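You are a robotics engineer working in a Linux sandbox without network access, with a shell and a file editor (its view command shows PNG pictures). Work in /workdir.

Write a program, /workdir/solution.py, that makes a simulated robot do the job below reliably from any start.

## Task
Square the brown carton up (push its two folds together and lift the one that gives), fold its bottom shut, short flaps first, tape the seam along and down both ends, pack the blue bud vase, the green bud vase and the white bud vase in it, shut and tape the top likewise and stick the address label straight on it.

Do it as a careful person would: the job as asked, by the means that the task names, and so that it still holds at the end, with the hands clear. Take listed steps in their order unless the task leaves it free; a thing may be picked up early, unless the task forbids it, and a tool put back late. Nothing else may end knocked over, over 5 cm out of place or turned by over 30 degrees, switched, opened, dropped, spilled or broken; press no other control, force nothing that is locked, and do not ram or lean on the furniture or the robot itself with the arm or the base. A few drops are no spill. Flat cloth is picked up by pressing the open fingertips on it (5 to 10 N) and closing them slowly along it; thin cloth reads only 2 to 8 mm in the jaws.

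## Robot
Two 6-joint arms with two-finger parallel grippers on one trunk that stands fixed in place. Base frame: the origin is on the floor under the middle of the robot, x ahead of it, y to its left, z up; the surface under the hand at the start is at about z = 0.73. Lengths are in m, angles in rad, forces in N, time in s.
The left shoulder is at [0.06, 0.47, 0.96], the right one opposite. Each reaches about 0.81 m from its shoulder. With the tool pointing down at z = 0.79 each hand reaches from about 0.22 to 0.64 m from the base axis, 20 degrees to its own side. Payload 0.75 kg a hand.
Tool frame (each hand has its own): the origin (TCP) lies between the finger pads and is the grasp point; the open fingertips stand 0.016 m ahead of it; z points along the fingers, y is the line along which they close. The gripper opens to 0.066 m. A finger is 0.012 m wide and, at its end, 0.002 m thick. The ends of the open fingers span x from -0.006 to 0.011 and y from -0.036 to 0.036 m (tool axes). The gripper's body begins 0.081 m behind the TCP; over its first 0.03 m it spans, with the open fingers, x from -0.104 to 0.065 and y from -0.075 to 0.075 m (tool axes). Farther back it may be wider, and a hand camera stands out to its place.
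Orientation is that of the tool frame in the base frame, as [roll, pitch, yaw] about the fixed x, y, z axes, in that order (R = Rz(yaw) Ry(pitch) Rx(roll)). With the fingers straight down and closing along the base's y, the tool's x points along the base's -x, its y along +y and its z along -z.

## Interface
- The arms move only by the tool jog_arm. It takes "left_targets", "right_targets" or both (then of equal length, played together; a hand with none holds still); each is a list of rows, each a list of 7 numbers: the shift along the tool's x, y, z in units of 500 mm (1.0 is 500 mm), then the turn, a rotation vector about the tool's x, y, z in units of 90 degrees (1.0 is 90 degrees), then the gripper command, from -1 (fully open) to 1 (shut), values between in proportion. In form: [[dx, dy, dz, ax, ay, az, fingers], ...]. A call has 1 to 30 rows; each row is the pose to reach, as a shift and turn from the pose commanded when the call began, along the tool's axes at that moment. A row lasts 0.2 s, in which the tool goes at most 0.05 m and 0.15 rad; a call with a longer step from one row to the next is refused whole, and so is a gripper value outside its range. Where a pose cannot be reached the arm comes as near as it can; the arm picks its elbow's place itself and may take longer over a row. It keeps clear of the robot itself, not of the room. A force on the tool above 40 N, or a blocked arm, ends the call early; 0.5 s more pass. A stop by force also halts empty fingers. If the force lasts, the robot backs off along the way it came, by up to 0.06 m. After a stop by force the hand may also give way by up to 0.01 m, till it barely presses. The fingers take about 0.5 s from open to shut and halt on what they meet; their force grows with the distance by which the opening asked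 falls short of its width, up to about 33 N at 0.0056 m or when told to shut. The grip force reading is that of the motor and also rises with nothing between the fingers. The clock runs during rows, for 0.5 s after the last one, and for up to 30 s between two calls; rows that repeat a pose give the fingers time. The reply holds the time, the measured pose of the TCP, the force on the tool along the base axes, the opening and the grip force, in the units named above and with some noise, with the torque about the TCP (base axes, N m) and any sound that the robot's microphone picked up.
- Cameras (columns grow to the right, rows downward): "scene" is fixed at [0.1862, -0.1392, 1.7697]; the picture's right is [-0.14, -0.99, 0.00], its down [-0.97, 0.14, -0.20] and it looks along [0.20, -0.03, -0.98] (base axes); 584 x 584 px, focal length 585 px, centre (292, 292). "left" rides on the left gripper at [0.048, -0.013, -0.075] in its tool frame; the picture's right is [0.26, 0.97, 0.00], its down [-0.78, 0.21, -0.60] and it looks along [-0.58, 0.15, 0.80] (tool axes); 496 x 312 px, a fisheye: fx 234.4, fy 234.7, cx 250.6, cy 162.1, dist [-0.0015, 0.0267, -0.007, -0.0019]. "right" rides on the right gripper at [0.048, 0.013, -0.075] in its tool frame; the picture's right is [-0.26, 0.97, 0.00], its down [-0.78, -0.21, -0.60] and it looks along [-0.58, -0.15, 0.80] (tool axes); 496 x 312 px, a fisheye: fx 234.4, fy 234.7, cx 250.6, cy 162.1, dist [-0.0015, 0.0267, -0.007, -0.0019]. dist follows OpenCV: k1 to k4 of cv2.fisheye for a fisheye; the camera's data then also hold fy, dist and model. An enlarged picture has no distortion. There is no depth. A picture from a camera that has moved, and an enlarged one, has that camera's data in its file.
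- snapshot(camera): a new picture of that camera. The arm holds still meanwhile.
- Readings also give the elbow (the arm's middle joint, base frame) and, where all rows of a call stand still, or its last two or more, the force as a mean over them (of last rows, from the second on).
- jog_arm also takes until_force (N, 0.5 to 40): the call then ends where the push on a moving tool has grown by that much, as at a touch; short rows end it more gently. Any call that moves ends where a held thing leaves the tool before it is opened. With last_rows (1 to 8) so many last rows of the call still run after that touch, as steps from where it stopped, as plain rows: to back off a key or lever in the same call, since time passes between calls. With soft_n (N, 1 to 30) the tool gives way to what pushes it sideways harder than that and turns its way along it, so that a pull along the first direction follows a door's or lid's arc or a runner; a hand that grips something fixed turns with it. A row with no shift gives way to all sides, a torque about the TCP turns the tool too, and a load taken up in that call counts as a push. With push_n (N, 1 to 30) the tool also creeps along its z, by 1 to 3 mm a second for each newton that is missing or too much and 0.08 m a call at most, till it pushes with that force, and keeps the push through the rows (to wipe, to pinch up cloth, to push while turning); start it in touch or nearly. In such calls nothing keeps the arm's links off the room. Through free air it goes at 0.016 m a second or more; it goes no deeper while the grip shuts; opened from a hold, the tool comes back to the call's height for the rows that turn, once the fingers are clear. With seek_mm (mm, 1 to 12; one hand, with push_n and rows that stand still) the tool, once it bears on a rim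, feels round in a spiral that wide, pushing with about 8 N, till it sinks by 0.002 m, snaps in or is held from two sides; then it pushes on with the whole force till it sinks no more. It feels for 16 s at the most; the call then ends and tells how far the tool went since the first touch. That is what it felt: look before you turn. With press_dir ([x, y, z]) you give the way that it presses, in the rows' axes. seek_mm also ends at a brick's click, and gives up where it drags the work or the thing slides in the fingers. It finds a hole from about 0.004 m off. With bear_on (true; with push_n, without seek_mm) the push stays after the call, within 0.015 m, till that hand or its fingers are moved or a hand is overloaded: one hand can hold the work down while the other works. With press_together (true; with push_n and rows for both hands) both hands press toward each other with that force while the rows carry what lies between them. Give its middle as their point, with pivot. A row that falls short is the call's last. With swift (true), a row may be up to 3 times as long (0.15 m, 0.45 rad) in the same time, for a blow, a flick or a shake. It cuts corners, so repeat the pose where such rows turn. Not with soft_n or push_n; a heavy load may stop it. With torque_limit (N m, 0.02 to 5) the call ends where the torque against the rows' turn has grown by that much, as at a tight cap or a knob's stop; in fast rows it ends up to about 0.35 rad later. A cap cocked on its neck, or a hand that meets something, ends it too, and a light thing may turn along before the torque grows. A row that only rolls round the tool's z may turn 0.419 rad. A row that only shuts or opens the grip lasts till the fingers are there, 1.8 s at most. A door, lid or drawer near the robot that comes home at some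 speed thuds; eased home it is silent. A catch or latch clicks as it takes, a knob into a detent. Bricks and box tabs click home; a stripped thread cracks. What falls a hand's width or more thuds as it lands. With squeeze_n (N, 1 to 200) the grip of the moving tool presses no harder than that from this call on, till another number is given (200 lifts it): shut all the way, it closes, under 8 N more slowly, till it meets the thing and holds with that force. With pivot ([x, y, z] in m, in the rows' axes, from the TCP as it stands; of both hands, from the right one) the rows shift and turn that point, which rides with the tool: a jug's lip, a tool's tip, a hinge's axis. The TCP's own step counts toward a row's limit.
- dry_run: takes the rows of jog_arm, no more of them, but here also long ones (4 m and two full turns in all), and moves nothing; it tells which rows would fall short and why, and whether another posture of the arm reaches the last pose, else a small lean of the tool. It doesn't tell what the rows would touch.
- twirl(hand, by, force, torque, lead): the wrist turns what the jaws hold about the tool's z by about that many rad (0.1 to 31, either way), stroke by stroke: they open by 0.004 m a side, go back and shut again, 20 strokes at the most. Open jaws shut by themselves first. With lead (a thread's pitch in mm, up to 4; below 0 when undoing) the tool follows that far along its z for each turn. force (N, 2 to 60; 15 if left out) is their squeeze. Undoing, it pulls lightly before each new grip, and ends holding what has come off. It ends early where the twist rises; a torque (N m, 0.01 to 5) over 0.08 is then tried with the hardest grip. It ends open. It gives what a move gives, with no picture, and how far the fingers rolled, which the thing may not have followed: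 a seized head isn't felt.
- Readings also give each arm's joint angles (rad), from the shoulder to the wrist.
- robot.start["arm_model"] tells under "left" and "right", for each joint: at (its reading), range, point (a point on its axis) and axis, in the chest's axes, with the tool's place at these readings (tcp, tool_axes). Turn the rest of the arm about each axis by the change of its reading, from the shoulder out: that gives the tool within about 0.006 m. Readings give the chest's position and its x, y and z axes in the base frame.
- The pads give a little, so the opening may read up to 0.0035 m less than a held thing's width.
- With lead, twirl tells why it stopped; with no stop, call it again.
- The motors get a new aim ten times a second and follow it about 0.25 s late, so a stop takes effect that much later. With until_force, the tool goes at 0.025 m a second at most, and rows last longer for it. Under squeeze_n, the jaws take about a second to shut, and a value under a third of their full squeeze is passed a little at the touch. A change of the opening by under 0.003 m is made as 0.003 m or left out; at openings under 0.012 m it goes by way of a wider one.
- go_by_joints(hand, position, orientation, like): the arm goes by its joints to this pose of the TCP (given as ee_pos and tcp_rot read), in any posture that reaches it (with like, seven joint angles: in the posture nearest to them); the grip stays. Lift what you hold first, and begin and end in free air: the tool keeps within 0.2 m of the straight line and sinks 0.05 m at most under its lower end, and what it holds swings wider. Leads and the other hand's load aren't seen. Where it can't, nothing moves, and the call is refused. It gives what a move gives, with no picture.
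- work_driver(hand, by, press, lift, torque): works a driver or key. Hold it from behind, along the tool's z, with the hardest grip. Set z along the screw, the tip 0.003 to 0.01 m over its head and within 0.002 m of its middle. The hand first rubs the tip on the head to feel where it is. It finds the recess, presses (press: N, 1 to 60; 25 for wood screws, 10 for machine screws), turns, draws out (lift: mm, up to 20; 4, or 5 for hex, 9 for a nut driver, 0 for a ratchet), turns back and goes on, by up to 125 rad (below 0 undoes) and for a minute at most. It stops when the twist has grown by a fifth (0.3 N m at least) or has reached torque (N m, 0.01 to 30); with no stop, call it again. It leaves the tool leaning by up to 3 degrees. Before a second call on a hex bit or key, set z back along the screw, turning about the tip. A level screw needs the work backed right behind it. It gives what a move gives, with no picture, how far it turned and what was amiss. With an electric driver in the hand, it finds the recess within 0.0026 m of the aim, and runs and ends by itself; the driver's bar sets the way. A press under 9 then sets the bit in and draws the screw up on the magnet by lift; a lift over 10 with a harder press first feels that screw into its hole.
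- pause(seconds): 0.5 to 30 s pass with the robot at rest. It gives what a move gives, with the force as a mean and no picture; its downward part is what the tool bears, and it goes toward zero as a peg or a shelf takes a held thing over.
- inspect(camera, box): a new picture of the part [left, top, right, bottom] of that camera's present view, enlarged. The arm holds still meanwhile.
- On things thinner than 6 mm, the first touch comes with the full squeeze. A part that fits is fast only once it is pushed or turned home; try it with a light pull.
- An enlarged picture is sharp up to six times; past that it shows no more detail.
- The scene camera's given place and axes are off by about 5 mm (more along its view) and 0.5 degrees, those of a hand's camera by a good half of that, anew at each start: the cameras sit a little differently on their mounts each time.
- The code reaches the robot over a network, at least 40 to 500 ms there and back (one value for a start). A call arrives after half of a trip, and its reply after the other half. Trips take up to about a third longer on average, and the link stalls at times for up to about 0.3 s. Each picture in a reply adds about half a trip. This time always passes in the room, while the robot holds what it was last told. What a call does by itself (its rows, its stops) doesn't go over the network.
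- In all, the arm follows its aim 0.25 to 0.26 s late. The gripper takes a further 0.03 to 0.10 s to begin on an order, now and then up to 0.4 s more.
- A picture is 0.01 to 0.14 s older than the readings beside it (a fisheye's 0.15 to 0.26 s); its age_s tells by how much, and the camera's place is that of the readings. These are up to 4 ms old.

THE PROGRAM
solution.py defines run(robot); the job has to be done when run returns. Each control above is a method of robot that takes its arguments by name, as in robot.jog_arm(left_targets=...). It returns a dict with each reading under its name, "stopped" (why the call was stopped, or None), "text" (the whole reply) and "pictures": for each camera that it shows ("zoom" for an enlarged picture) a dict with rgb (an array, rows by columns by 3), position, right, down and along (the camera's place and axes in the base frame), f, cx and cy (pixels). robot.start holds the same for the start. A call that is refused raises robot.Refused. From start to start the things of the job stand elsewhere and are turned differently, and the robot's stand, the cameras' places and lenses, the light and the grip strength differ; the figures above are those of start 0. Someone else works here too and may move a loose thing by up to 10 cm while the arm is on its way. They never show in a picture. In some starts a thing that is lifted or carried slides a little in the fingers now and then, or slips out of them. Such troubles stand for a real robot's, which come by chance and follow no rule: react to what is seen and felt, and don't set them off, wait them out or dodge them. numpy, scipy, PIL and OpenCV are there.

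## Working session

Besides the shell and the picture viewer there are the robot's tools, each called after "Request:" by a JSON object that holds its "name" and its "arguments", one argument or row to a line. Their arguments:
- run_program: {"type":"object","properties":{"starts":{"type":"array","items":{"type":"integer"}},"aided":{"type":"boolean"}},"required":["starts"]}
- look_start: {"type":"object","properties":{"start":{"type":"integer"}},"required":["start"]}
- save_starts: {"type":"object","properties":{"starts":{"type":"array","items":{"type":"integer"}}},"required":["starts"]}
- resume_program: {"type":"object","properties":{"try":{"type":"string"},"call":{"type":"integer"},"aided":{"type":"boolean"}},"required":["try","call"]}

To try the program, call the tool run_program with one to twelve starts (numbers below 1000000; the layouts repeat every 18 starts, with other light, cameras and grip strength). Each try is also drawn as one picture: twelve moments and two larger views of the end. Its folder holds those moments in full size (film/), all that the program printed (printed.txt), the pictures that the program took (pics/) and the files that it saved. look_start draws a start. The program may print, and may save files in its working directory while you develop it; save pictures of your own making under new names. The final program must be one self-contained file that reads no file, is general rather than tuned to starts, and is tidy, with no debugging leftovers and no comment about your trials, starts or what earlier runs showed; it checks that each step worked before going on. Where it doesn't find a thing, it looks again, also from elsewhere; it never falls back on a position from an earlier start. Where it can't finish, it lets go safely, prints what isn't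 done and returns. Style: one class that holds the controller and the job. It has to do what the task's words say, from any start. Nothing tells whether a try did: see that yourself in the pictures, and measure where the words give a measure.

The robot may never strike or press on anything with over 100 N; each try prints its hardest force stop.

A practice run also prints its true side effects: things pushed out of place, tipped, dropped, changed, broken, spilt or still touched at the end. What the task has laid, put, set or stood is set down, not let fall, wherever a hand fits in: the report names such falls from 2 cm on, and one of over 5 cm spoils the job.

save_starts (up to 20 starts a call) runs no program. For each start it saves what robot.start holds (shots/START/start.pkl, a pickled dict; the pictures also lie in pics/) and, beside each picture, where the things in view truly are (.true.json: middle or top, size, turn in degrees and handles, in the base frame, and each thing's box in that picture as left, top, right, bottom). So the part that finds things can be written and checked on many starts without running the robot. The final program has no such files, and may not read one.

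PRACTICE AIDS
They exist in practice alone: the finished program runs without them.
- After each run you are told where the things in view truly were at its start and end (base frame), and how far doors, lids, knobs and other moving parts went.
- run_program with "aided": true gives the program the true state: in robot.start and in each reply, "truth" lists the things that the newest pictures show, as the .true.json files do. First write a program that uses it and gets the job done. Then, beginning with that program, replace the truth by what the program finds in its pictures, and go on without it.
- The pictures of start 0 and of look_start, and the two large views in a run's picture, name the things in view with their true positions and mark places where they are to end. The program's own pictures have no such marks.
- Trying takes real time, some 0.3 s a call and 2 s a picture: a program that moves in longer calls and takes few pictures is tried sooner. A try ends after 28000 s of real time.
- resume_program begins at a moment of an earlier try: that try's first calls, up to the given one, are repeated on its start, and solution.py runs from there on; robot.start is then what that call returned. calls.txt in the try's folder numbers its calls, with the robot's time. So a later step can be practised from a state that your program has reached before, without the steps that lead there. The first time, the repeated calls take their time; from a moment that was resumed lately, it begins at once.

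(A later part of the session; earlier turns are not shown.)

```bash
cd /workdir/src; cat 8_stages.py
```

```text
    # ------------------------------------------------------------ squaring the carton

    def survey(self):
        self.measure_flat(6)
        self.find_vases(COLOURS)
        self.find_label()
        self.park('left')
        self.find_gun()
        self.blocks.pop('unknown', None)
        self.board_home = self.board[:2]
        self.edge = min(np.vstack(flat_shape(self.tube[:3]) + board_shape(self.board))[:, 0].min(), 0.295)

    def make_room(self):
        """Where the vases crowd the carton, slides their board a little to the left; never out of its place."""
        def left_to_go():
            return BOARD_SLIDE - norm(self.board[:2] - self.board_home)

        flat = skewed(self.tube, FLAT_SKEW)[:3]
        margin = plan_squaring(flat, self.obstacles(['carton']))[1]
        if left_to_go() < 0.01 or margin > 0.018:
            return
        vases = [block for colour in COLOURS for block in self.blocks[colour]]
        push, gained = plan_push(flat, self.board, left_to_go(), self.obstacles(('carton', 'board', *COLOURS)), vases)
        self.note('room', margin, push, gained)  # dev
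        allowance = 0.01
        for _ in range(2 if gained > margin + 0.002 else 0):
            way = pushing_way(self.board, push[0], left_to_go() - allowance, *push[1:])
            heading = self.board[2]
            self.reach('right', way, WIDE)
            self.settle(0.015, right=way[1])
            self.settle(0.01, right=way[2])
            self.glide(0.005, right=way[3])
            self.glide(0.01, right=way[4:])
            self.park('right')
            self.find_vases(COLOURS)
            self.park('left')
            self.board[2] = heading + wrap(2 * (self.board[2] - heading)) / 2
            self.note('slid', self.board[:2] - self.board_home, (self.board[2] - heading) / DEG)  # dev
            if left_to_go() < 0.005 or abs(self.board[2] - heading) > 15 * DEG:
                return
            allowance = max(allowance - left_to_go(), -0.005)

    def drag_flat(self):
        """Slides the flat carton to where both hands have room to square it."""
        for tries in range(6):
            flat, blocks = skewed(self.tube, FLAT_SKEW)[:3], self.obstacles(['carton'])
            site, margin = plan_squaring(flat, blocks)
            self.note('margin', min(squaring_margins(flat, flat, blocks)), margin)  # dev
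            if min(squaring_margins(flat, flat, blocks)) > min(margin - 0.003 - 0.0015 * tries, 0.015):
                return
            top = 2 * HALF_W * np.sin(self.tube[3])
            self.reach('right', [dragging(flat, top + 0.065), dragging(flat, 0), dragging(site, 0)], WIDE)
            self.settle(0.015, right=dragging(flat, top + 0.03))
            if self.lies_still():
                self.settle(0.01, right=dragging(flat, top + 0.015))
                self.glide(0.004, right=[dragging(flat, 0.0095), (dragging(flat, 0.0095), -6 * Z)])
                self.glide(0.009, right=dragging_way(flat, site))
                self.glide(0.01, right=[dragging(site, 0.0095), dragging(site, top + 0.06)])
                self.note_tube(skewed(site, self.tube[3]))
            self.measure_tube()
            self.note('dragged', flat * [1000, 1000, 1 / DEG], site * [1000, 1000, 1 / DEG], (self.tube[:3] - site) * [1000, 1000, 1 / DEG])  # dev
        raise Trouble('the flat carton could not be brought within reach')

    def open_carton(self):
        """Pushes the two folds together, lifts the right one and bends the carton past square, since it springs back."""
        G, skew, blocks = floor_frame(self.tube), min(self.tube[3] / DEG, 86), self.obstacles(['carton'])
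        roll = max((-90, 90), key=lambda each: leeway('left', backstop_way(G, each), 0, blocks))
        left, right = G, G

        def hands(stop, lift):
            return dict(left=left @ backstop(roll, *stop), right=right @ lifter(*lift))

        def arc(*span):
            angles = np.maximum(np.linspace(*span), skew)
            return dict(left=carry(left, [holding(roll, a) for a in angles]),
                        right=carry(right, [(raising(a), raising_push(a)) for a in angles]))

        def tips():
            return tip_of(self.at('left'), 0.002), tip_of(self.at('right'), 0.002, -WIDE / 2)

        self.reach('left', backstop_way(G, roll), 0)
        self.reach('right', [G @ T for T in [lifter(0.242, 0.1)] + OPENING_POSES], WIDE)
        self.settle(0.015, **hands((-0.112, 0.04), (0.242, 0.04)))
        if not self.lies_still():
            raise Trouble('the flat carton has been moved')
        self.settle(0.015, **hands((-0.112, 0.015), (0.242, 0.015)))
        self.glide(0.005, **hands((-0.112, -0.004), (0.242, -0.004)))
        left, right = (level(*G[:2, 3], tip[2], self.tube[2]) for tip in tips())
        u, _, height = tip_of(raising(skew), 0.002, -WIDE / 2)
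        self.settle(0.01, **hands((-0.115, 0.03), (u + 0.027, height + 0.02)))
        self.settle(0.005, **hands((-0.113, 0.015), (u + 0.022, height + 0.01)))
        self.settle(0.004, **hands((-0.109, 0.0035), (u + 0.012, height + 0.001)))
        self.glide(0.004, **hands((-0.1015, 0.002), (u, height)))
        self.note('touch', apply(inverse(left), tips()[0]), apply(inverse(right), tips()[1]))  # dev
        self.lifted = True
        self.glide(0.004, **arc(2, 2, 1))
        self.glide(0.006, **arc(4, 36, 9))
        self.note('36', apply(inverse(left), tips()[0]), apply(inverse(right), tips()[1]), norm(np.subtract(*tips())))  # dev
        if skew < 30 and abs(norm(np.subtract(*tips())) - 0.315) > 0.009:
            self.glide(0.006, **arc(32, 2, 6))
            self.glide(0.01, **hands((-0.112, 0.004), (0.242, 0.01)))
            raise Trouble('the fold did not give')
        self.glide(0.01, **arc(42, 90, 11))
        self.note_tube(skewed(self.tube, np.pi / 2))
        self.glide(right=carry(right, [(T, raising_push(90)) for T in (raising(90, 87), bending(90))]))
        self.glide(0.02, left=[left @ backstop(roll, *spot) for spot in ((-0.113, 0.035, 46), (-0.13, 0.11, 50), (-0.26, 0.17))])
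        self.glide(0.01, right=carry(right, [(bending(a), raising_push(a)) for a in range(95, 136, 5)]))
        self.wait(25)
        self.glide(0.01, right=[(right @ bending(a), -Z * (a - 85) / 6) for a in range(130, 89, -5)] + [right @ bending(90, 0.05)])

    def pinch_flap(self, side):
        self.fingers(side, 0)
        self.note('pinch', self.opening[side])  # dev
        if not 0.0012 < self.opening[side] < 0.01:
            self.fingers(side, WIDE)
            raise Trouble('the flap is not in the fingers')

    def stand_carton(self):
        """Takes the lying carton by the upper flap on the robot's side and stands it on its other end."""
        def margins(hold):
            way = standing_way(self.tube, standing(self.site, self.upright), *hold)
            yield min(leeway('right', filled(way), 0, self.obstacles(['carton'])), 0.025) - 0.0002 * abs(hold[1])

        hold, _ = best_of(itertools.product((-90, 90), (0, 10, -10, 18, -18)), margins)
        way = standing_way(self.tube, standing(self.site, self.upright), *hold)
        self.reach('right', way, WIDE)
        if not self.lies_still():
            raise Trouble('the lying carton has been moved')
        self.settle(right=way[1])
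        self.glide(0.012, right=way[2:4])
        self.pinch_flap('right')
        self.glide(0.02, right=way[4:7])
        self.fingers('right', 0.033)
        self.note_box(self.site, 0, 0)
        self.glide(right=way[7])

    # ------------------------------------------------------------ shutting the flaps

    def bring(self, waypoints, opening=0):
        """Brings both hands to the start of their ways in the carton's frame, coming from above. Gives that frame."""
        frame = standing(self.box, self.upright)
        for side, way in waypoints.items():
            self.reach(side, [above(side, frame @ split(way[0])[0], 0.06)] + carry(frame, way), opening)
        self.settle(0.02, **{side: above(side, frame @ split(way[0])[0], 0.03) for side, way in waypoints.items()})
        frame = self.follow_box()
        self.settle(0.01, **{side: carry(frame, [split(way[0])[0]]) for side, way in waypoints.items()})
        return frame

    def both(self, frame, step, waypoint, *spans):
        """Glides both hands through a waypoint function's values for each of the arguments in spans."""
        self.glide(step, **{side: carry(frame, [waypoint(side, *np.atleast_1d(each)) for each in spans]) for side in SIDES})

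    def lift_off(self, *sides, height=0.07):
        self.glide(**{side: shifted(self.goal(side), height * Z) for side in sides or SIDES})

    def spread_flaps(self):
        """Bends the long flaps outward, since the short ones cannot pass them where they lean in."""
        leans = {'left': self.box[4 + BACK] / DEG, 'right': self.box[4 + FRONT] / DEG}
        frame = self.bring({side: [spreading(side, leans[side] + 18), spreading(side, -28)] for side in SIDES}, STRADDLE)
        self.glide(0.006, **{side: carry(frame, [spreading(side, leans[side])]) for side in SIDES})
        self.both(frame, 0.006, spreading, -14, -28)
        self.rep('spread')  # dev
        self.wait(6)
        self.both(frame, 0.008, spreading, -14, 9)
        self.lift_off()
        self.note_box(self.box, 0, -7)

    def tuck(self, frame, flap):
        """Bends a short flap far down with one finger; the other one, outside the wall, keeps the carton from sliding."""
        self.glide(grips={'right': 0.052}, right=carry(frame, [tucking(flap, 0.07, -0.055, 0, 0.052)]))
        self.settle(0.01, right=carry(frame, [tucking(flap, 0.067, -0.035, 0, 0.052)]))
        self.glide(0.006, right=carry(frame, [tucking(flap, 0.066, 0, 3, 0.052), tucking(flap, 0.066, 0.008, 5, 0.052)]))
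        self.glide(0.005, {'right': 0.04}, right=carry(frame, [tucking(flap, 0.066, 0.033, 7, 0.04)]))
        self.rep('tuck')  # dev
        self.wait(20)
        self.glide(0.006, {'right': 0.06}, right=carry(frame, [tucking(flap, 0.054, 0.012, 2, 0.06)]))
        self.glide(0.015, right=carry(frame, [tucking(flap, 0.054, -0.055, 0, 0.06)]))

    def fold_short_flaps(self):
        """Folds both short flaps in together, then bends each far down, so that it springs back only to level."""
        frame = self.bring({side: WORK_POSES[side][side == 'left'] for side in SIDES})
        self.both(frame, 0.008, folding_short, *np.linspace(0, 103, 12))
        self.rep('short')  # dev
        self.wait(4)
        self.glide(0.01, right=carry(frame, [folding_short('right', a)[0] for a in (85, 70, 55, 40)]))
        self.tuck(frame, FAR)
        self.glide(0.01, left=carry(frame, [folding_short('left', a)[0] for a in (85, 70, 55, 40)]))
        self.glide(left=shifted(self.goal('left'), frame[:3, :3] @ [0.1, -0.03, 0.05]))
        self.tuck(self.follow_box([70, self.box[4 + FRONT] / DEG, 86, self.box[4 + BACK] / DEG]), NEAR)
        self.lift_off('right')
        self.note_box(self.box, 88, -5)

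    def fold_long_flaps(self):
        """Folds both long flaps in together and leaves the left hand holding them down."""
        start = min(self.box[4 + FRONT], self.box[4 + BACK], 0) / DEG
        frame = self.bring({side: [folding_long(side, start, 0.015), folding_long(side, 90)] for side in SIDES})
        self.both(frame, 0.008, folding_long, *np.linspace(start, 90, 11))
        self.rep('long')  # dev
        self.wait(6)
        self.glide(left=carry(frame, [holding_down(0, 0, 8), holding_down(0, -10, 8)]))
        self.glide(0.004, {'left': TWO_TIPS}, left=carry(frame, [holding_down(TWO_TIPS, -10, 8)]))
        self.glide(left=carry(frame, [holding_down(TWO_TIPS, 0, 10)]))
        self.rep('two')  # dev
        self.glide(left=carry(frame, [holding_down(TWO_TIPS, 0, 18)]), right=carry(frame, [folding_long('right', 90)[0]]))
        self.glide(right=shifted(self.goal('right'), frame[:3, :3] @ [0, 0.05, 0.07]))
        self.rep('held')  # dev
        self.note_box(self.box, 90, 90)

    # ------------------------------------------------------------ taping

    def hold_gun(self, grasp):
        self.hold('right', 'gun', 0.4, [-0.11, 0.04, 0], GUN_POINTS, grasp)

    @property
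    def grasp(self):
        return self.load['right'].grasp

    def gun_way(self, place, grasp):
        """Postures from above the lying gun down to its handle. The hand may come a little askew, for its wrist's sake."""
        ways = []
        for skew in np.array([0, 4, -4, 8, -8]) * DEG:
            T = level(*place[:2], GUN_Z, place[2]) @ grasp
            T[:3, :3] = spin(2, skew) @ T[:3, :3]
            qs = easiest('right', [raised(T, height) for height in (0.12, 0.08, 0.04, 0)])
            ways += [] if qs is None else [(min(ease(qs), 0.1) - 0.2 * abs(skew), qs)]
        if not ways:
            raise Trouble('the tape gun is out of reach')
        return max(ways, key=lambda way: way[0])[1]

    def take_gun(self):
        for _ in range(3):
            self.find_gun()
            qs = self.gun_way(self.gun, GUN_GRASP)
            self.travel('right', qs[0], GUN_OPENING)
            self.note('gun q', qs[0], qs[-1], ease(qs))  # dev
            self.settle(0.02, right=forward('right', qs[2]))
            gun, share, hits = refine(self.true(self.snapshot('right')), 'red', gun_shape, self.gun, [0.005, 0.005, 0.03], (0.008, 0.004))
            self.note('gun near', (gun - self.gun) * [1000, 1000, 1 / DEG], share, hits)  # dev
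            if share > 0.5 and hits > 8:
                break
            self.glide(right=forward('right', qs[0]))
        else:
            raise Trouble('the tape gun does not keep still')
        self.settle(0.01, right=forward('right', qs[3]))
        self.fingers('right', 0)
        self.note('handle', self.opening['right'])  # dev
        self.hold_gun(GUN_GRASP)
        self.glide(0.012, right=forward('right', qs[0]))
        self.measure_grasp()

    def put_gun(self):
        """Lays the gun back. Where it has tipped in the fingers, its nose lands first and the table tips it back."""
        qs = self.gun_way(self.gun, pose(self.grasp[:3, 3], GUN_GRASP[:3, :3]))
        high, near, _, down = forward('right', qs)
        self.travel('right', qs[0])
        self.settle(0.02, right=near)
        self.glide(0.005, right=[down, (down, -3 * Z)])
        self.rep('laid')  # dev
        self.let_go('right', GUN_OPENING)
        self.glide(right=high)
        self.blocks['gun'] = gun_blocks(self.gun)

    def measure_grasp(self):
        """Finds with the hand's camera how the gun sits in the fingers."""
        view, hand, within = self.true(self.snapshot('right')), self.at('right'), inverse(self.grasp)
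        slip, share, _ = refine(view, 'red', lambda p: placed(hand @ twist(p) @ within, GUN_RED), np.zeros(6),
                                [0.01, 0.002, 0.01, 0.02, 0.2, 0.02], (0.02, 0.012, 0.006, 0.003))
        self.note('slip', slip[:3] * 1000, slip[3:] / DEG, share)  # dev
        if self.opening['right'] < 0.008:
< truncated lines 270-335 >
...ht)
        leg = grid([-SIGN[side] * (HALF_L + CARD)], [0], LONG_H - np.linspace(0.008, 0.03, 8))
        views = self.tour(side, apply(frame, leg[4]), 0.2, 3, (55, 70, 85, 100), -SIGN[side] * frame[:3, 0])
        views = self.legs(views, frame, side)  # dev
        taped = any(np.mean(norm(self.tape_contrasts(view, leg)).min(axis=0) > 0.07) > 0.85 for view in views)
        self.park(side)
        return taped

    def tape_is_on(self):
        return self.seam_is_taped() and all(map(self.end_is_taped, SIDES))

    def tape_seam(self):
        """Runs the gun up the far wall, along the seam and down the near wall, while the left hand holds the carton."""
        frame = self.follow_box()
        self.reach('right', [frame @ T @ self.grasp for T in TAPE_WAY])
        self.measure_grasp()
        self.start_tape()
        self.measure_grasp()
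        height = self.roll_tape(ROLLER_UP - 0.001, [(-0.09, 85), (-0.05, 85), (-0.01, 85)])
        self.measure_grasp()
        self.glide(left=carry(frame, [holding_down(TWO_TIPS, 0, 0, 0.025)]))
        self.glide(0.02, {'left': 0.016}, left=carry(frame, [holding_aside(-0.053, 0.025)]))
        self.glide(0.008, left=carry(frame, [holding_aside(-0.053), holding_aside(-0.053, 0, 12)]))
        self.rep('aside')  # dev
        height = self.roll_tape(height, [(0.022, 82), (0.054, 70), (0.083, 59)])
        self.measure_grasp()
        self.run_gun(0.006, (0.095, height, 55, 2, 3), (0.1, height + 0.008, 50), (ROLLER_OUT + 0.008, height + 0.002, 40))
        self.glide(0.008, left=carry(frame, [holding_aside(*spot) for spot in ((-0.053,), (-0.053, 0.015), (-0.028, 0.015), (-0.028,))]))
        self.glide(left=carry(frame, [holding_aside(-0.028, 0, 14), holding_aside(-0.028, 0, 14, 2)]))
        self.rep('in')  # dev
        self.end_tape()
        self.rep('ended')  # dev
        self.glide(left=carry(frame, [holding_aside(-0.028), holding_aside(-0.03, 0.02), holding_aside(-0.15, 0.08)]))
        self.glide(right=carry(frame, [gun_at(0.12, 0.06, 70, 0.03) @ self.grasp]))
        self.measure_grasp()

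    # ------------------------------------------------------------ moving the standing carton

    def clamp(self, y, z, site):
        """Clamps the carton by its end walls and slides it to a site. Gives its frame there."""
        frame = self.bring({side: [clamping(side, y, z, 0.014), clamping(side, y, z)] for side in SIDES})
        self.both(frame, 0.004, clamping, (y, z), (y, z, 0, CLAMP))
        frames = [standing(place, self.upright) for place in np.linspace(self.box[:3], site, 6)]
        self.glide(0.008, **{side: [carry(each, [clamping(side, y, z, 0, CLAMP)])[0] for each in frames] for side in SIDES})
        self.box[:3] = site
        self.note_carton(box_shape(self.box, self.upright), self.box)
        return frames[-1]

    def tow(self):
        """Draws the carton to its site by a long flap, with whichever hand reaches it best."""
        def margins(hold):
            yield 0.02 - 0.0002 * abs(hold[3]) if abs(self.box[4 + hold[1]]) < 25 * DEG else -1
            yield leeway(hold[0], towing_way(self.box, self.site, self.upright, *hold[1:]), WIDE, self.obstacles(['carton']))

        (side, *hold), margin = best_of(itertools.product(SIDES, (FRONT, BACK), (-90, 90), (0, 18, -18)), margins)
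        self.note('tow', side, hold, margin)  # dev
        if margin > -0.005:
            way = towing_way(self.box, self.site, self.upright, *hold)
            self.reach(side, way, WIDE)
            self.settle(0.012, **{side: way[1]})
            self.pinch_flap(side)
            self.glide(0.01, **{side: way[2:-1]})
            self.fingers(side, 0.033)
            self.glide(**{side: way[-1]})
            self.box[:3] = self.site
            self.find_box()

    def strayed(self, distance, degrees):
        return norm(self.box[:2] - self.site[:2]) > distance or abs(self.box[2] - self.site[2]) > degrees * DEG

    def place_box(self):
        """Measures the standing carton and brings it back to its site where it has strayed from it."""
        self.find_box()
        if self.strayed(0.04, 15):
            self.tow()
        if self.strayed(0.012, 5):
            z = 0.005 if self.upright else -0.022
            self.both(self.clamp(0, z, self.site), 0.012, clamping, (0, z), (0, z, 0.02), (0, z + 0.1, 0.025))
            self.find_box()

    def lay_down(self):
        """Lifts the carton by two spots near its front wall, so that it turns between the fingertips onto its back wall."""
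        frame = self.clamp(0.043, -0.005, self.site)
        self.both(frame, 0.005, clamping, (0.03, 0.028, 0, CLAMP), (0.005, 0.044, 0, CLAMP))
        self.wait(1)
        self.both(frame, 0.005, clamping, (-0.005, 0.035, 0, CLAMP), (-0.027, 0, 0, CLAMP))
        self.both(frame, 0.008, clamping, (-0.027, 0), (-0.027, 0, 0.02), (-0.02, 0.08, 0.025))
        self.upright = True
        self.note_tube(laid(self.site))

    # ------------------------------------------------------------ packing

    def look_at_vase(self, side, colour):
        """Measures a vase with the camera of the hand that is about to take it."""
        foot = vase_below(*self.true(self.snapshot(side)), self.vases[colour])
        if foot is None:
            raise Trouble(f'the {colour} vase has been moved')
        self.note('vase', colour, (foot - self.vases[colour]) * 1000)  # dev
        self.note_vase(colour, foot)

    def take_vase(self, side, colour, heading, pitch):
        def hand(back):
            return vase_frame(self.vases[colour], heading) @ on_neck(pitch, back)

        self.reach(side, [hand(0.06), hand(0)], NECK_OPENING)
        self.look_at_vase(side, colour)
        self.settle(0.012, **{side: hand(0.027)})
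        self.look_at_vase(side, colour)
        self.settle(0.006, **{side: [hand(0.018), hand(0)]})
        self.fingers(side, 0, 20)
        self.note('neck', self.opening[side])  # dev
        self.hold(side, colour, 0.1, 0.03 * Z, VASE_POINTS, on_neck(pitch))
        self.glide(0.01, **{side: raised(hand(0), 0.035)})
        self.check_vase(side)

    def check_vase(self, side):
        if not 0.016 < self.opening[side] < 0.026:
            self.let_go(side, NECK_OPENING)
            raise Trouble('a vase is not in the fingers')

    def set_vase_down(self, side, foot):
        colour, grasp = self.load[side].name, self.load[side].grasp
        pitch = -np.arcsin(grasp[2, 2]) / DEG
        down = vase_frame(foot, best_hold(side, foot, (pitch,), self.obstacles())[0][0]) @ grasp
        self.reach(side, [raised(down, 0.035), down])
        self.check_vase(side)
        self.settle(0.01, **{side: raised(down, 0.012)})
        self.glide(0.004, **{side: raised(down, -0.002)})
        self.let_go(side, NECK_OPENING)
        self.lift_off(side)
        self.note_vase(colour, foot)

    def relay(self, colour, pitches):
        """Has the left hand bring a vase within the right one's reach."""
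        foot, blocks = self.vases[colour], self.obstacles([colour])
        (heading, pitch), _ = best_hold('left', foot, (80, 70, 60), blocks)
        spot, margin = plan_relay(foot, pitch, pitches, self.blocks['board'][0], self.edge, blocks)
        self.note('relay', spot, margin)  # dev
        if margin < 0:
            raise Trouble(f'there is no room to hand the {colour} vase on')
        self.take_vase('left', colour, heading, pitch)
        self.set_vase_down('left', spot)
        self.park('left')

    def pack_vase(self, colour):
        slot = SLOTS[COLOURS.index(colour)]
        (heading, pitch), margin = best_hold('right', self.vases[colour], slot[2], self.obstacles([colour]))
        if margin < 0.01:
            self.relay(colour, slot[2])
            (heading, pitch), _ = best_hold('right', self.vases[colour], slot[2], self.obstacles([colour]))
        self.take_vase('right', colour, heading, pitch)

        def way(skew):
            return [standing(self.box, True) @ T @ on_neck(pitch) for T in packing_way(slot, skew)]

        skew = max((0, -5, 5, -10, 10), key=lambda each: min(ease(easiest('right', way(each))), 0.15) - 0.002 * abs(each))
        self.reach('right', way(skew))
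        self.check_vase('right')
        self.follow_box()
        self.settle(0.012, right=way(skew)[1:3])
        self.glide(0.005, right=way(skew)[3:])
        self.rep('down')  # dev
        self.let_go('right', 0.036)
        self.glide(0.01, right=[raised(way(skew)[-1], 0.02), shifted(way(skew)[2], -0.01 * standing(self.box, True)[:3, 0] * np.sign(slot[0][0]))])
        self.lift_off('right', height=0.08)

    def is_packed(self, colour):
        """Looks down into the carton for a patch of a vase's glaze."""
        frame = standing(self.box, True)
        spots = apply(frame, grid(np.arange(-0.08, 0.081, 0.005), np.arange(-0.045, 0.046, 0.005), [0]))
        for view in self.tour('right', frame[:3, 3], 0.27, 3, (65, 80, 95, 110), cone=16):
            view = self.true(view)[0]
            glaze = np.nan_to_num(sample(view['maps'][colour], project(view, spots[:, None] + 0.014 * RING)))
            self.note('packed', colour, [round(float(np.nan_to_num(sample(view['maps'][c], project(view, spots[:, None] + 0.014 * RING))).mean(axis=1).max()), 2) for c in COLOURS])  # dev
            if glaze.mean(axis=1).max() > 0.55:
                return True
        return False

    # ------------------------------------------------------------ the label

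    def label_hold(self):
        """The skew with which the left hand takes the label and the pitch with which it lays it on."""
        def margins(hold):
            yield 0.02 - 0.0001 * sum(hold) + 0.0036
            yield leeway('left', carry(level(*self.label[:2], LABEL_Z, self.label[2]), peeling_way(hold[0])), LABEL_OPENING,
                         self.obstacles(['feeder']) + [TABLE_BLOCK])
            yield leeway('left', carry(standing(self.box, True) @ LABEL_PLACE, sticking_way(*hold)), 0, self.obstacles(['carton']))

        return best_of(itertools.product((0, 15, 30, 45), (36, 48)), margins)[0]

    def take_label(self):
        """Pinches the end that stands out from the feeder and peels the label off."""
        self.find_label()
        self.peeling = self.label_hold()
        way = [level(*self.label[:2], LABEL_Z, self.label[2]) @ T for T in peeling_way(self.peeling[0])]
        self.reach('left', way, LABEL_OPENING)
        views = self.true(self.snapshot('left'), self.zoom([*self.label[:2], LABEL_Z], 0.12))
        now, share, _ = refine(views, 'paper', label_shape, self.label, [0.01, 0.01, 0.05], (0.01, 0.005, 0.003))
        self.note('label near', self.peeling, (now - self.label) * [1000, 1000, 1 / DEG], share)  # dev
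        if share < 0.25 or norm(now[:2] - self.label[:2]) > 0.007:
            raise Trouble('the label has been moved')
        self.settle(0.01, left=way[1])
        self.glide(0.002, {'left': 0}, left=way[2])
        self.fingers('left', 0)
        self.glide(0.006, left=way[3:])
        self.hold('left', 'label', 0, 0 * Z, held_label_shape([LABEL_HALF[0], 0, 0, 35 * DEG, 0])[0], on_label(self.peeling[0], 28, 35))

    def put_label_back(self):
        way = [level(*self.label[:2], LABEL_Z, self.label[2]) @ T for T in peeling_way(self.peeling[0])[::-1]]
        self.reach('left', way)
        self.glide(0.006, left=way[1:4])
        self.let_go('left', LABEL_OPENING)
        self.glide(0.006, left=way[4:])
        self.park('left')

    def aim_label(self, place, lean):
        """Where to bring the label that hangs over its place, given how the cameras see it sit in the fingers."""
        end = apply(place, LABEL_HALF * X)
        views = self.true(self.zoom(end, 0.12), *self.tour('right', end, 0.2, 1, (50, 65), unit(place[:3, 0] + Z)))
        guess = [*end[:2], bearing(place[:3, 0]), lean * DEG, end[2] + 0.01]
        found, share, _ = refine(views, 'paper', held_label_shape, guess, [0.01, 0.01, 0.1, 0.1, 0.003], (0.015, 0.008, 0.004, 0.003))
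        self.note('label', (found - guess) * [1000, 1000, 1 / DEG, 1 / DEG, 1000], share)  # dev
        if share > 0.4:
            return level(*end, guess[2]) @ inverse(level(*found[:2], end[2], found[2])) @ place
        if not self.retrying:
            raise Trouble('the label was not seen in the fingers')
        return place

    def lay_label(self):
        """Lays the label down on the carton and has the right hand pin it while the left one lets go."""
        skew, pitch = self.peeling
        self.reach('left', carry(standing(self.box, True) @ LABEL_PLACE, sticking_way(skew, pitch)))
        place = self.follow_box() @ LABEL_PLACE
        self.settle(0.01, left=place @ on_label(skew, pitch, pitch + 7, 0, 0.01))
        way = self.aim_label(place, pitch + 7) @ np.array(sticking_way(skew, pitch))
        self.reach('right', carry(place, [pressing(0.13, 0, 0.06), pressing(-0.04, 0)]), 0)
        self.settle(0.02, right=place @ pressing(0.04, 0, 0.05)[0])
        self.settle(0.004, left=raised(way[1], 0.01))
        self.glide(0.004, left=list(way[1:5]))
        self.press(place, [(0.036, 0), (0.01, 0)])
        self.glide(0.01, right=carry(place, [pressing(0.01, 0, 0.006), pressing(0.01, 0), pressing(0.01, 0, 0, 7)]))
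        self.let_go('left', 0.008)
        self.glide(0.004, left=way[5])
        self.glide(left=raised(shifted(way[5], -0.04 * way[5][:3, 2]), 0.04))
        self.glide(0.01, right=carry(place, [pressing(0.01, 0), pressing(0.01, 0, 0.03)]))
        self.park('left')

    def smooth_label(self):
        place = standing(self.box, True) @ LABEL_PLACE
        if norm(tip_of(self.goal('right')) - place[:3, 3]) > 0.05:
            self.reach('right', carry(place, [pressing(0, 0, 0.04), pressing(-0.04, 0), pressing(0.04, 0)]), 0)
        self.press(place, itertools.product((-0.024, -0.043, 0, 0.022, 0.043), (0, -0.021, 0.021)))
        self.lift_off('right')

    def label_turn(self):
        """By how much the label on the carton is turned from the seam; None if it is not seen there."""
        place = standing(self.box, True) @ LABEL_PLACE
        views = [*self.tour('left', place[:3, 3], 0.25, 1, (55, 70), cone=40)]
        self.park()
        views.append(self.zoom(place[:3, 3], 0.14))
        shape, guess = partial(label_shape, height=place[2, 3]), [*place[:2, 3], self.box[2]]
        start, score = seek(self.true(*views), 'paper', shape, guess, 0.025, np.arange(-20, 21, 4) * DEG, 0.003)
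        found, share, _ = refine(self.true(*views), 'paper', shape, start, [0.02, 0.02, 0.1], (0.004, 0.003))
        self.note('label on', (found - guess) * [1000, 1000, 1 / DEG], score, share)  # dev
        return abs(found[2] - self.box[2]) if score > 0.18 and share > 0.4 else None

    def press(self, frame, spots):
        for x, y in spots:
            self.glide(0.012, right=carry(frame, [pressing(x, y, 0.012), pressing(x, y), pressing(x, y, 0, 7), pressing(x, y, 0, 7),
                                                  pressing(x, y), pressing(x, y, 0.012)]))
```

```bash
cd /workdir/src; sed -n 266,338p 8_stages.py; cat 9_job.py
```

```text
        slip, share, _ = refine(view, 'red', lambda p: placed(hand @ twist(p) @ within, GUN_RED), np.zeros(6),
                                [0.01, 0.002, 0.01, 0.02, 0.2, 0.02], (0.02, 0.012, 0.006, 0.003))
        self.note('slip', slip[:3] * 1000, slip[3:] / DEG, share)  # dev
        if self.opening['right'] < 0.008:
            self.let_go('right', GUN_OPENING)
            raise Trouble('the tape gun has slipped out of the fingers')
        if share < 0.5 or not 0.017 < self.opening['right'] < 0.028:
            raise Trouble('the tape gun is not in the fingers as it should be')
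        self.hold_gun(self.grasp @ inverse(twist(slip)))

    def run_gun(self, step, *spots):
        """Leads the roller through spots: x, height and the handle's angle, then the push along the seam and down."""
        frame, self.heard = standing(self.box, self.upright), []
        waypoints = [(gun_at(*spot[:3]) @ self.grasp, np.array([spot[3], 0, -spot[4]]) if spot[3:] else NO_PUSH) for spot in spots]
        self.glide(step, right=carry(frame, waypoints))
        self.note('gun', np.array(spots[-1]), (inverse(frame) @ self.at('right') @ inverse(self.grasp))[:3, 3] - LONG_H * Z, self.heard)  # dev
        return ' '.join(self.heard)

    def start_tape(self):
        """Presses the tape's end on the far wall, till the roll is heard to unwind, and takes the roller over the edge."""
        clear, touch = -ROLLER_OUT - 0.009, -ROLLER_OUT
        self.run_gun(0.02, (clear - 0.015, 0, 108), (clear - 0.005, -0.037, 108))
        for height, force in ((-0.04, 6), (-0.036, 7), (-0.032, 7), (-0.028, 8), (-0.025, 10)):
            if 'rip' in self.run_gun(0.005, (clear, height, 108), (touch, height, 108), (touch, height, 108, force, 3)):
                break
        else:
            raise Trouble('the tape did not stick to the wall')
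        self.run_gun(0.005, (clear, height, 108), (clear, -0.008, 108), (touch, -0.008, 108), (touch, -0.008, 108, 6, 3))
        self.run_gun(0.005, (clear, -0.008, 108))
        self.run_gun(0.008, (clear, ROLLER_UP + 0.011, 100), (-0.09, ROLLER_UP + 0.011, 88), (-0.09, ROLLER_UP + 0.003, 85))

    def roll_tape(self, height, stretch):
        """Rolls lightly along the top and presses at each place, which also tells how high the top is. Gives that height."""
        for x, degrees in stretch:
            for force in (6, 8, 10):
                heard = self.run_gun(0.008, (x, height, degrees, 2, 3), (x, height, degrees, (6 - force) / np.tan(degrees * DEG), force))
                roller = inverse(standing(self.box, self.upright)) @ self.at('right') @ inverse(self.grasp)
                height = np.clip(roller[2, 3] - LONG_H + 0.0005, ROLLER_UP - 0.009, ROLLER_UP + 0.009)
                heard += self.run_gun(0.008, (x, height, degrees, 2, 3))
                if 'snap' in heard:
                    raise Trouble('the tape has torn')
                if 'rip' in heard:
                    break
        return height

    def end_tape(self):
        """Presses the tape on the near wall, from the edge down, and tears it off."""
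        clear, touch = ROLLER_OUT + 0.008, ROLLER_OUT
        for spot in ((-0.01, 32), (-0.021, 31), (-0.032, 30)):
            for force in (8, 10, 12):
                pressed = (touch, *spot, -force, force / 2)
                if 'rip' in self.run_gun(0.006, (clear, *spot), (touch, *spot), pressed, pressed, pressed, (touch, *spot), (clear, *spot)):
                    break
        self.run_gun(0.012, (0.19, 0.0365, 45))

    def tape_contrasts(self, view, spots):
        """How the colour at spots on the carton's middle line differs from that of the card on either side."""
        view, frame = self.true(view)[0], standing(self.box, self.upright)
        middle, *sides = (np.log(colours_at(view, apply(frame, spots + y * Y))) for y in (0.012, -0.04, 0.04))
        return middle - np.array(sides)

    def seam_is_taped(self):
        self.park()
        view = self.zoom(standing(self.box, self.upright)[:3, 3], 0.16)
        redder = self.tape_contrasts(view, grid(np.linspace(-0.092, 0.092, 30), [0], [LONG_H])) @ [1, 0, -1]
        return np.mean(redder.min(axis=0) > 0.15) > 0.85

    def end_is_taped(self, side):
        """Looks with a hand at the end wall on its side, where the tape may show only by its gloss."""
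        frame = standing(self.box, self.upright)
        leg = grid([-SIGN[side] * (HALF_L + CARD)], [0], LONG_H - np.linspace(0.008, 0.03, 8))
        views = self.tour(side, apply(frame, leg[4]), 0.2, 3, (55, 70, 85, 100), -SIGN[side] * frame[:3, 0])
        views = self.legs(views, frame, side)  # dev
    # ------------------------------------------------------------ the job

    def square(self):
        if self.retrying:
            self.measure_tube()
        if abs(self.tube[3] - np.pi / 2) > 8 * DEG:
            self.make_room()
            self.drag_flat()
            self.open_carton()
            self.find_tube()
        if abs(self.tube[3] - np.pi / 2) > 8 * DEG:
            raise Trouble('the carton is not square')

    def stand(self):
        self.site = plan_work(self.obstacles(['carton']), self.edge)[0]
        self.note('site', self.site, min(work_margins(self.site, self.obstacles(['carton']), self.edge)))  # dev
        if self.retrying:
            self.find_carton(False)
        if not self.stands:
            self.stand_carton()
        self.find_box()

    def spread(self, lean=-6):
        self.place_box()
        if max(self.box[4 + FRONT], self.box[4 + BACK]) > lean * DEG:
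            self.spread_flaps()
            self.find_box()

    def shut_short(self):
        self.spread(-1)
        self.fold_short_flaps()
        self.find_box()
        if min(self.box[4 + NEAR], self.box[4 + FAR]) < 76 * DEG:
            raise Trouble('a short flap stands too high')

    def shut_and_tape(self):
        self.place_box()
        if self.retrying and self.tape_is_on():
            return
        self.fold_long_flaps()
        self.take_gun()
        self.tape_seam()
        self.put_gun()
        if not self.tape_is_on():
            raise Trouble('the tape does not cover the seam and both ends')

    def turn(self):
        if self.retrying:
            self.find_carton(True)
        if not self.upright:
            self.find_box()
            self.lay_down()
            self.find_tube()
        if not self.stands:
            self.stand_carton()
        self.find_box()

    def pack(self, colour):
        self.place_box()
        if not (self.retrying and self.is_packed(colour)):
            self.park()
            self.find_vases(list(self.vases))
            self.park()
            self.pack_vase(colour)
            if not self.is_packed(colour):
                raise Trouble(f'the {colour} vase was not seen in the carton')
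        del self.vases[colour]
        self.blocks.pop(colour, None)

    def stick_label(self):
        if self.load['left'].name == 'label':
            self.find_box()
        else:
            self.place_box()
            if not self.retrying or self.label_turn() is None:
                self.take_label()
        if self.load['left'].name == 'label':
            self.lay_label()
        self.smooth_label()
        self.find_box()
        turn = self.label_turn()
        if turn is None or turn > 5 * DEG:
            raise Trouble('the label does not lie straight on the carton')

    def recover(self):
        """Takes the hands clear of the work and puts back what they hold."""
        for side in ('right', 'left'):
            now = self.goal(side)
            back = shifted(now, -0.04 * now[:3, 2] * (now[2, 2] > -0.77 and not self.load[side].name))
            for rise in (0.09, 0.05, 0.02) if now[2, 3] < 0.97 else ():
                try:
                    self.glide(0.015, **{side: [back, raised(back, rise)]})
                    break
                except Trouble:
                    continue
        for side in SIDES:
            if self.load[side].name == 'gun':
                self.put_gun()
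            elif self.load[side].name in COLOURS:
                self.set_vase_down(side, self.vases[self.load[side].name])
        self.park()

    def attempt(self, name, step):
        """Does a step, and again after trouble. Tells whether it got done."""
        troubles = Trouble, self.robot.Refused, ValueError
        for tries in range(4):
            self.retrying = tries > 0
            try:
                self.keep_watch()
                step()
                return True
            except troubles as trouble:
                print(f'Trouble with {name}: {trouble}.')
                with suppress(*troubles):
                    self.recover()
        if self.load['left'].name == 'label':
            with suppress(*troubles):
                self.put_label_back()
        return False

    def steps(self):
        def shutting(end):
            return [(f'folding the short {end} flaps', self.shut_short), (f'shutting and taping the {end}', self.shut_and_tape)]

        return [('looking round', self.survey), ('squaring the carton', self.square), ('standing the carton', self.stand),
                ('spreading the bottom flaps', self.spread), *shutting('bottom'), ('turning the carton over', self.turn),
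                ('spreading the top flaps', self.spread),
                *[(f'packing the {colour} vase', partial(self.pack, colour)) for colour in COLOURS],
                *shutting('top'), ('sticking the label on', self.stick_label)]

    def work(self, first=0):
        steps = self.steps()
        for k, (name, step) in list(enumerate(steps))[first:]:
            if not self.attempt(name, step):
                print('Not done: ' + ', '.join(name for name, _ in steps[k:]) + '.')
                return
        print('The carton is packed, taped and labelled.')
```

```bash
cd /workdir; for s in 4007 4008 4009 4010 4011; do echo == $s; grep -E "gun \[ *-0\.1[1-3]|leg |seam|TROUBLE|>>" runs/104_start$s/log.txt | cut -c1-150 | head -60; done
```

```text
== 4007
   gun [ -0.13   -0.037 108.   ] [-0.129 -0.001 -0.037] []
   gun [ -0.116  -0.04  108.      6.      3.   ] [-0.111  0.    -0.043] []
   gun [ -0.116  -0.036 108.      7.      3.   ] [-0.108  0.002 -0.039] []
   gun [ -0.116  -0.032 108.      7.      3.   ] [-0.107  0.001 -0.036] []
   gun [ -0.116  -0.028 108.      8.      3.   ] [-0.106  0.001 -0.032] []
   gun [ -0.116  -0.025 108.     10.      3.   ] [-0.102  0.002 -0.027] []
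TROUBLE 5 call 402 <run_path>.Trouble: the tape did not stick to the wall
    self.tape_seam()
  File "solution.py", line 1915, in tape_seam
   gun [ -0.13   -0.037 108.   ] [-0.129 -0.001 -0.036] []
   gun [ -0.116  -0.04  108.      6.      3.   ] [-0.112  0.001 -0.044] []
   gun [ -0.116  -0.036 108.      7.      3.   ] [-0.108  0.002 -0.038] []
   gun [ -0.116  -0.032 108.      7.      3.   ] [-0.109  0.001 -0.035] []
   gun [ -0.116  -0.028 108.      8.      3.   ] [-0.107  0.001 -0.03 ] []
   gun [ -0.116  -0.025 108.     10.      3.   ] [-0.102  0.001 -0.027] []
TROUBLE 5 call 506 <run_path>.Trouble: the tape did not stick to the wall
    self.tape_seam()
  File "solution.py", line 1915, in tape_seam
   gun [ -0.13   -0.037 108.   ] [-0.132  0.    -0.037] []
   gun [ -0.116  -0.04  108.      6.      3.   ] [-0.113  0.001 -0.043] []
   gun [ -0.116  -0.036 108.      7.      3.   ] [-0.11   0.002 -0.039] []
   gun [ -0.116  -0.032 108.      7.      3.   ] [-0.109  0.002 -0.035] []
   gun [ -0.116  -0.028 108.      8.      3.   ] [-0.108  0.    -0.031] []
   gun [ -0.116  -0.025 108.     10.      3.   ] [-0.104  0.002 -0.028] []
TROUBLE 5 call 604 <run_path>.Trouble: the tape did not stick to the wall
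    self.tape_seam()
  File "solution.py", line 1915, in tape_seam
   gun [ -0.13   -0.037 108.   ] [-0.132  0.    -0.036] []
   gun [ -0.116  -0.04  108.      6.      3.   ] [-0.111  0.001 -0.041] ['heard: rip']
   gun [ -0.116  -0.008 108.      6.      3.   ] [-0.111 -0.    -0.01 ] []
   gun [ -0.124  -0.008 108.   ] [-0.124  0.002 -0.01 ] []
   >> 738 ['heard: snap, rip']
   >> 739 ['heard: snap']
    leg left .................########### (4mm + 2mm each)
    leg left ...............#.########### (4mm + 2mm each)
    leg left .#..............############ (4mm + 2mm each)
Trouble with shutting and taping the bottom: the tape does not cover the seam and both ends.
TROUBLE 5 call 766 <run_path>.Trouble: the tape does not cover the seam and both ends
    raise Trouble('the tape does not cover the seam and both ends')
<run_path>.Trouble: the tape does not cover the seam and both ends
== 4008
   gun [ -0.13   -0.037 108.   ] [-0.128 -0.    -0.034] []
   gun [ -0.116  -0.04  108.      6.      3.   ] [-0.113  0.003 -0.044] ['heard: rip']
   gun [ -0.116  -0.008 108.      6.      3.   ] [-0.112  0.001 -0.013] []
   gun [ -0.124  -0.008 108.   ] [-0.124  0.    -0.007] ['heard: rip']
   >> 441 ['heard: snap']
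    leg left ############################ (4mm + 2mm each)
    leg right ##########################.# (4mm + 2mm each)
   gun [ -0.13   -0.037 108.   ] [-0.132 -0.004 -0.035] []
   gun [ -0.116  -0.04  108.      6.      3.   ] [-0.116  0.    -0.045] ['heard: rip']
   gun [ -0.116  -0.008 108.      6.      3.   ] [-0.116 -0.001 -0.012] ['heard: rip']
   gun [ -0.124  -0.008 108.   ] [-0.121  0.    -0.008] []
   >> 880 ['heard: snap']
    leg left ############################ (4mm + 2mm each)
    leg right ############################ (4mm + 2mm each)
== 4009
   gun [ -0.13   -0.037 108.   ] [-0.132 -0.006 -0.025] []
   gun [ -0.116  -0.04  108.      6.      3.   ] [-0.114 -0.002 -0.042] ['heard: rip']
   gun [ -0.116  -0.008 108.      6.      3.   ] [-0.113  0.    -0.008] ['heard: rip']
   gun [ -0.124  -0.008 108.   ] [-0.123  0.001 -0.009] []
   >> 405 ['heard: snap']
    leg left ############################ (4mm + 2mm each)
    leg right ############################ (4mm + 2mm each)
   gun [ -0.13   -0.037 108.   ] [-0.132 -0.002 -0.035] []
   gun [ -0.116  -0.04  108.      6.      3.   ] [-0.114 -0.    -0.042] ['heard: rip']
   gun [ -0.116  -0.008 108.      6.      3.   ] [-0.114  0.001 -0.012] ['heard: rip']
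   gun [ -0.124  -0.008 108.   ] [-0.121  0.001 -0.007] []
   >> 841 ['heard: snap, rip']
   >> 842 ['heard: snap']
    leg left ############################ (4mm + 2mm each)
    leg right ############################ (4mm + 2mm each)
== 4010
   gun [ -0.13   -0.037 108.   ] [-0.132 -0.004 -0.025] []
   gun [ -0.116  -0.04  108.      6.      3.   ] [-0.112 -0.    -0.042] ['heard: rip']
   gun [ -0.116  -0.008 108.      6.      3.   ] [-0.111  0.002 -0.012] ['heard: rip']
   gun [ -0.124  -0.008 108.   ] [-0.125  0.001 -0.009] []
   >> 408 ['heard: snap']
    leg left ############################ (4mm + 2mm each)
    leg right ############################ (4mm + 2mm each)
   >> 657 ['stopped in row 5 (right hand): the held thing left the tool; the commanded pose is now the measured one']
TROUBLE 9 call 663 <run_path>.Trouble: a vase is not in the fingers
   gun [ -0.13   -0.037 108.   ] [-0.132 -0.001 -0.037] []
   gun [ -0.116  -0.04  108.      6.      3.   ] [-0.116  0.002 -0.045] ['heard: rip']
   gun [ -0.116  -0.008 108.      6.      3.   ] [-0.116  0.001 -0.013] ['heard: rip']
   gun [ -0.124  -0.008 108.   ] [-0.125  0.    -0.008] []
   >> 940 ['heard: snap']
    leg left ############################ (4mm + 2mm each)
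    leg right ############################ (4mm + 2mm each)
TROUBLE 13 call 1006 <run_path>.Trouble: the label was not found
TROUBLE 13 call 1054 <run_path>.Trouble: the label was not found
TROUBLE 13 call 1096 <run_path>.Trouble: the label was not found
== 4011
   gun [ -0.13   -0.037 108.   ] [-0.129 -0.003 -0.035] []
   gun [ -0.116  -0.04  108.      6.      3.   ] [-0.112  0.    -0.043] ['heard: rip']
   gun [ -0.116  -0.008 108.      6.      3.   ] [-0.112  0.002 -0.011] []
   gun [ -0.124  -0.008 108.   ] [-0.123 -0.001 -0.007] ['heard: rip']
   >> 426 ['heard: snap']
    leg left ############################ (4mm + 2mm each)
    leg right ###########################. (4mm + 2mm each)
   gun [ -0.13   -0.037 108.   ] [-0.13   0.001 -0.038] []
   gun [ -0.116  -0.04  108.      6.      3.   ] [-0.112  0.004 -0.045] ['heard: rip']
   gun [ -0.116  -0.008 108.      6.      3.   ] [-0.112  0.002 -0.012] ['heard: rip']
   gun [ -0.124  -0.008 108.   ] [-0.123  0.001 -0.007] []
   >> 880 ['heard: snap, rip']
   >> 881 ['heard: snap']
    leg left ############################ (4mm + 2mm each)
    leg right ############################ (4mm + 2mm each)
```

```bash
cd /workdir; grep -n -A22 "STEP 5" runs/104_start4007/log.txt | cut -c1-200 | head -60; cat src/t31.py; cat src/t_util.py; grep -n -A12 "^def gun_at" src/5_moves.py; grep -n "ROLLER\|TAPE_WAY\|GUN_" src/[125]_*.py
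```

```text
50:STEP 5 shutting and taping the bottom
51-   watch [0.0, 0.0, 0.0, 0.46, 0.0]
52-   box [ 0.395 -0.173] [120.671  87.462  86.878 -10.844  89.401  -9.856] [] 0.8095238095238095
53-   tow right [1, -90, 0] 0.02
54-   pinch 0.0026
55-   box [ 0.386 -0.21 ] [144.095  87.538  86.237  -9.583  90.855 -12.795] [] 0.7209302325581395
56-   still [-0.235  0.071] [ 0.09   0.025 -1.586  0.141 -1.027  1.762] 0.5882352941176471
57-  long l [ 0.377 -0.184  0.897] e[-3  1  0] F[-9 16 10] r [ 0.361 -0.211  0.901] e[1 1 4] F[-1  2 18]
58-  two l [ 0.352 -0.189  0.897] e[-4  2  0] F[ 11 -20   7] r [ 0.36  -0.211  0.901] e[0 1 4] F[ 0  0 16]
59-  held l [ 0.35  -0.186  0.897] e[-5  5  1] F[ 7 -9 12] r [ 0.332 -0.254  0.965] e[ 2 -1 -2] F[10  8 -1]
60-   gun q [-0.944  0.27   2.067  0.929  0.869  1.161] [-0.944  0.603  2.074  1.231  0.706  0.737] 0.6187753700719918
61-   gun near [2.898 2.766 0.995] 1.0 61
62-   handle 0.0221
63-   slip [6.386 0.162 1.5  ] [-0.064 -8.573 -0.079] 1.0
64-   still [0.378 2.096] [-0.293 -1.061  0.     0.    -0.12   0.   ] 0.8454545454545455
65-   slip [1.581 0.623 2.521] [ 0.001 -0.004  0.057] 0.9512195121951219
66-   gun [ -0.13   -0.037 108.   ] [-0.129 -0.001 -0.037] []
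67-   gun [ -0.116  -0.04  108.      6.      3.   ] [-0.111  0.    -0.043] []
68-   gun [ -0.116  -0.036 108.      7.      3.   ] [-0.108  0.002 -0.039] []
69-   gun [ -0.116  -0.032 108.      7.      3.   ] [-0.107  0.001 -0.036] []
70-   gun [ -0.116  -0.028 108.      8.      3.   ] [-0.106  0.001 -0.032] []
71-   gun [ -0.116  -0.025 108.     10.      3.   ] [-0.102  0.002 -0.027] []
72-Trouble with shutting and taping the bottom: the tape did not stick to the wall.
from t_util import *
import sys
V,D=shots(sys.argv[1]); a,b=int(sys.argv[2]),int(sys.argv[3])
W=[v for v in V if a<=v['call']<=b]; print([(v['call'],v['camera'][0]) for v in W])
tile([draw(v,[]) for v in W],int(sys.argv[4]) if len(sys.argv)>4 else 4,int(sys.argv[5]) if len(sys.argv)>5 else 400)
import sys,pickle,time,glob,json
sys.path.insert(0,'/workdir/dev')
from lay import things
sys.path.insert(0,'/workdir/src')
from lib import *
np.set_printoptions(precision=3,suppress=True,linewidth=200)
def prep(p,white=None):
    p=dict(p); 
    for k in('position','right','down','along'): p[k]=np.array(p[k])
    p['maps']=tint_maps(p['rgb'],table_colour(p) if white is None else white); return p
def draw(view,solids_list,crop=None):
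    im=np.ascontiguousarray(view['rgb'][:,:,::-1])
    for solids in solids_list:
        for u in outline(view,solids,0.008)[1]: cv2.circle(im,(int(u[0]),int(u[1])),1,(255,0,255),-1)
    return im
def tile(ims,cols,w,out='/workdir/view/a.png'):
    ims=[cv2.resize(i,(w,int(w*i.shape[0]/i.shape[1])),interpolation=cv2.INTER_AREA) for i in ims]; rows=[]
    for k in range(0,len(ims),cols):
        r=ims[k:k+cols]; h=max(i.shape[0] for i in r); row=np.zeros((h,w*cols,3),np.uint8)
        for j,i in enumerate(r): row[:i.shape[0],j*w:(j+1)*w]=i
        rows.append(row)
    cv2.imwrite(out,np.vstack(rows))
STARTS=list(range(18))+list(range(1001,1021))
def shots(run):
    D=pickle.load(open(f'/workdir/runs/{run}/shots.pkl','rb')); out=[]
    for v in D['shots']:
        v=dict(v); v['maps']=tint_maps(v['rgb'],v['white']); v['raw']=v; out.append(corrected(v,D['errors']))
    return out,D
def state(path): return pickle.load(open(f'/workdir/runs/{path}.pkl','rb'))
def obst(d,without=()): return [b for n,bs in d['blocks'].items() if n not in without for b in bs]
def light(run):
    D=pickle.load(open(f'/workdir/runs/{run}/shots.pkl','rb'))
    return [corrected(v,D['errors']) for v in D['shots']],D
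def mapped(v): return dict(v,maps=tint_maps(v['rgb'],v['white']))
276:def gun_at(x, height, degrees, y=0.0):
277-    """The upright gun, its roller so high above the long hinges and its handle so far above the way ahead."""
278-    nose = -np.cos(degrees * DEG) * X - np.sin(degrees * DEG) * Z
279-    return pose([x, y, LONG_H + height], np.column_stack([nose, np.cross(Y, nose), Y]))
280-
281-
282-TAPE_WAY = [gun_at(-0.135, 0.05, 100, 0.06), gun_at(-0.125, -0.04, 108), gun_at(-0.1, 0.014, 85), gun_at(-0.04, 0.014, 85),
283-            gun_at(0.02, 0.014, 83), gun_at(0.06, 0.014, 70), gun_at(0.1, 0.014, 55), gun_at(0.116, -0.044, 30)]
284-CARTON_ROOM = np.vstack([grid(np.linspace(-0.105, 0.105, 7), (-half, half), [height - LONG_H])
285-                         for half, height in ((0.07, 0.004), (0.08, 0.04), (0.1, 0.075))])
286-WORK_POSES = {'left': [[spreading('left', 18), spreading('left', -28)],
287-                       [folding_short('left', 0, 0.03), folding_short('left', 95)],
288-                       [folding_long('left', -10, 0.02), folding_long('left', 90), holding_down(TWO_TIPS, 0, 0), holding_aside(-0.028)],
src/2_models.py:8:GUN_Z = TABLE + 0.029
src/2_models.py:9:GUN_HUB, GUN_HANDLE = np.array([-0.106, 0.06, 0.0]), np.array([-0.227, 0.033, 0.0])
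src/2_models.py:85:GUN_RED = [drum(GUN_HUB, (0.037, 0.0235), (0.037, 0.0245)),
src/2_models.py:86:           np.vstack([GUN_HANDLE + octant * ([0.0575, 0.0035, 0.009] + 0.007 * unit(CUBE[1:7])) for octant in 2 * CUBE - 1])]
src/2_models.py:90:    return placed(level(p[0], p[1], GUN_Z, p[2]), GUN_RED)
src/2_models.py:117:    frame = level(p[0], p[1], GUN_Z, p[2])
src/2_models.py:118:    return [(frame @ pose(GUN_HUB), (0.056, 0.03)), (frame @ pose([-0.22, 0.03, 0]), (0.075, 0.018, 0.03)),
src/5_moves.py:268:GUN_GRASP, GUN_OPENING = pose([-0.185, 0.0335, -0.009], tool(0, 51, 180)), 0.053
src/5_moves.py:269:GUN_POINTS = np.vstack([drum(GUN_HUB, (0.055, -0.028), (0.055, 0.028))[::2], grid((0.012, -0.03), (-0.012, 0.03), (-0.028, 0.028)),
src/5_moves.py:273:ROLLER_OUT, ROLLER_UP = HALF_L + CARD + 0.012, CARD / 2 + 0.012
src/5_moves.py:282:TAPE_WAY = [gun_at(-0.135, 0.05, 100, 0.06), gun_at(-0.125, -0.04, 108), gun_at(-0.1, 0.014, 85), gun_at(-0.04, 0.014, 85),
```

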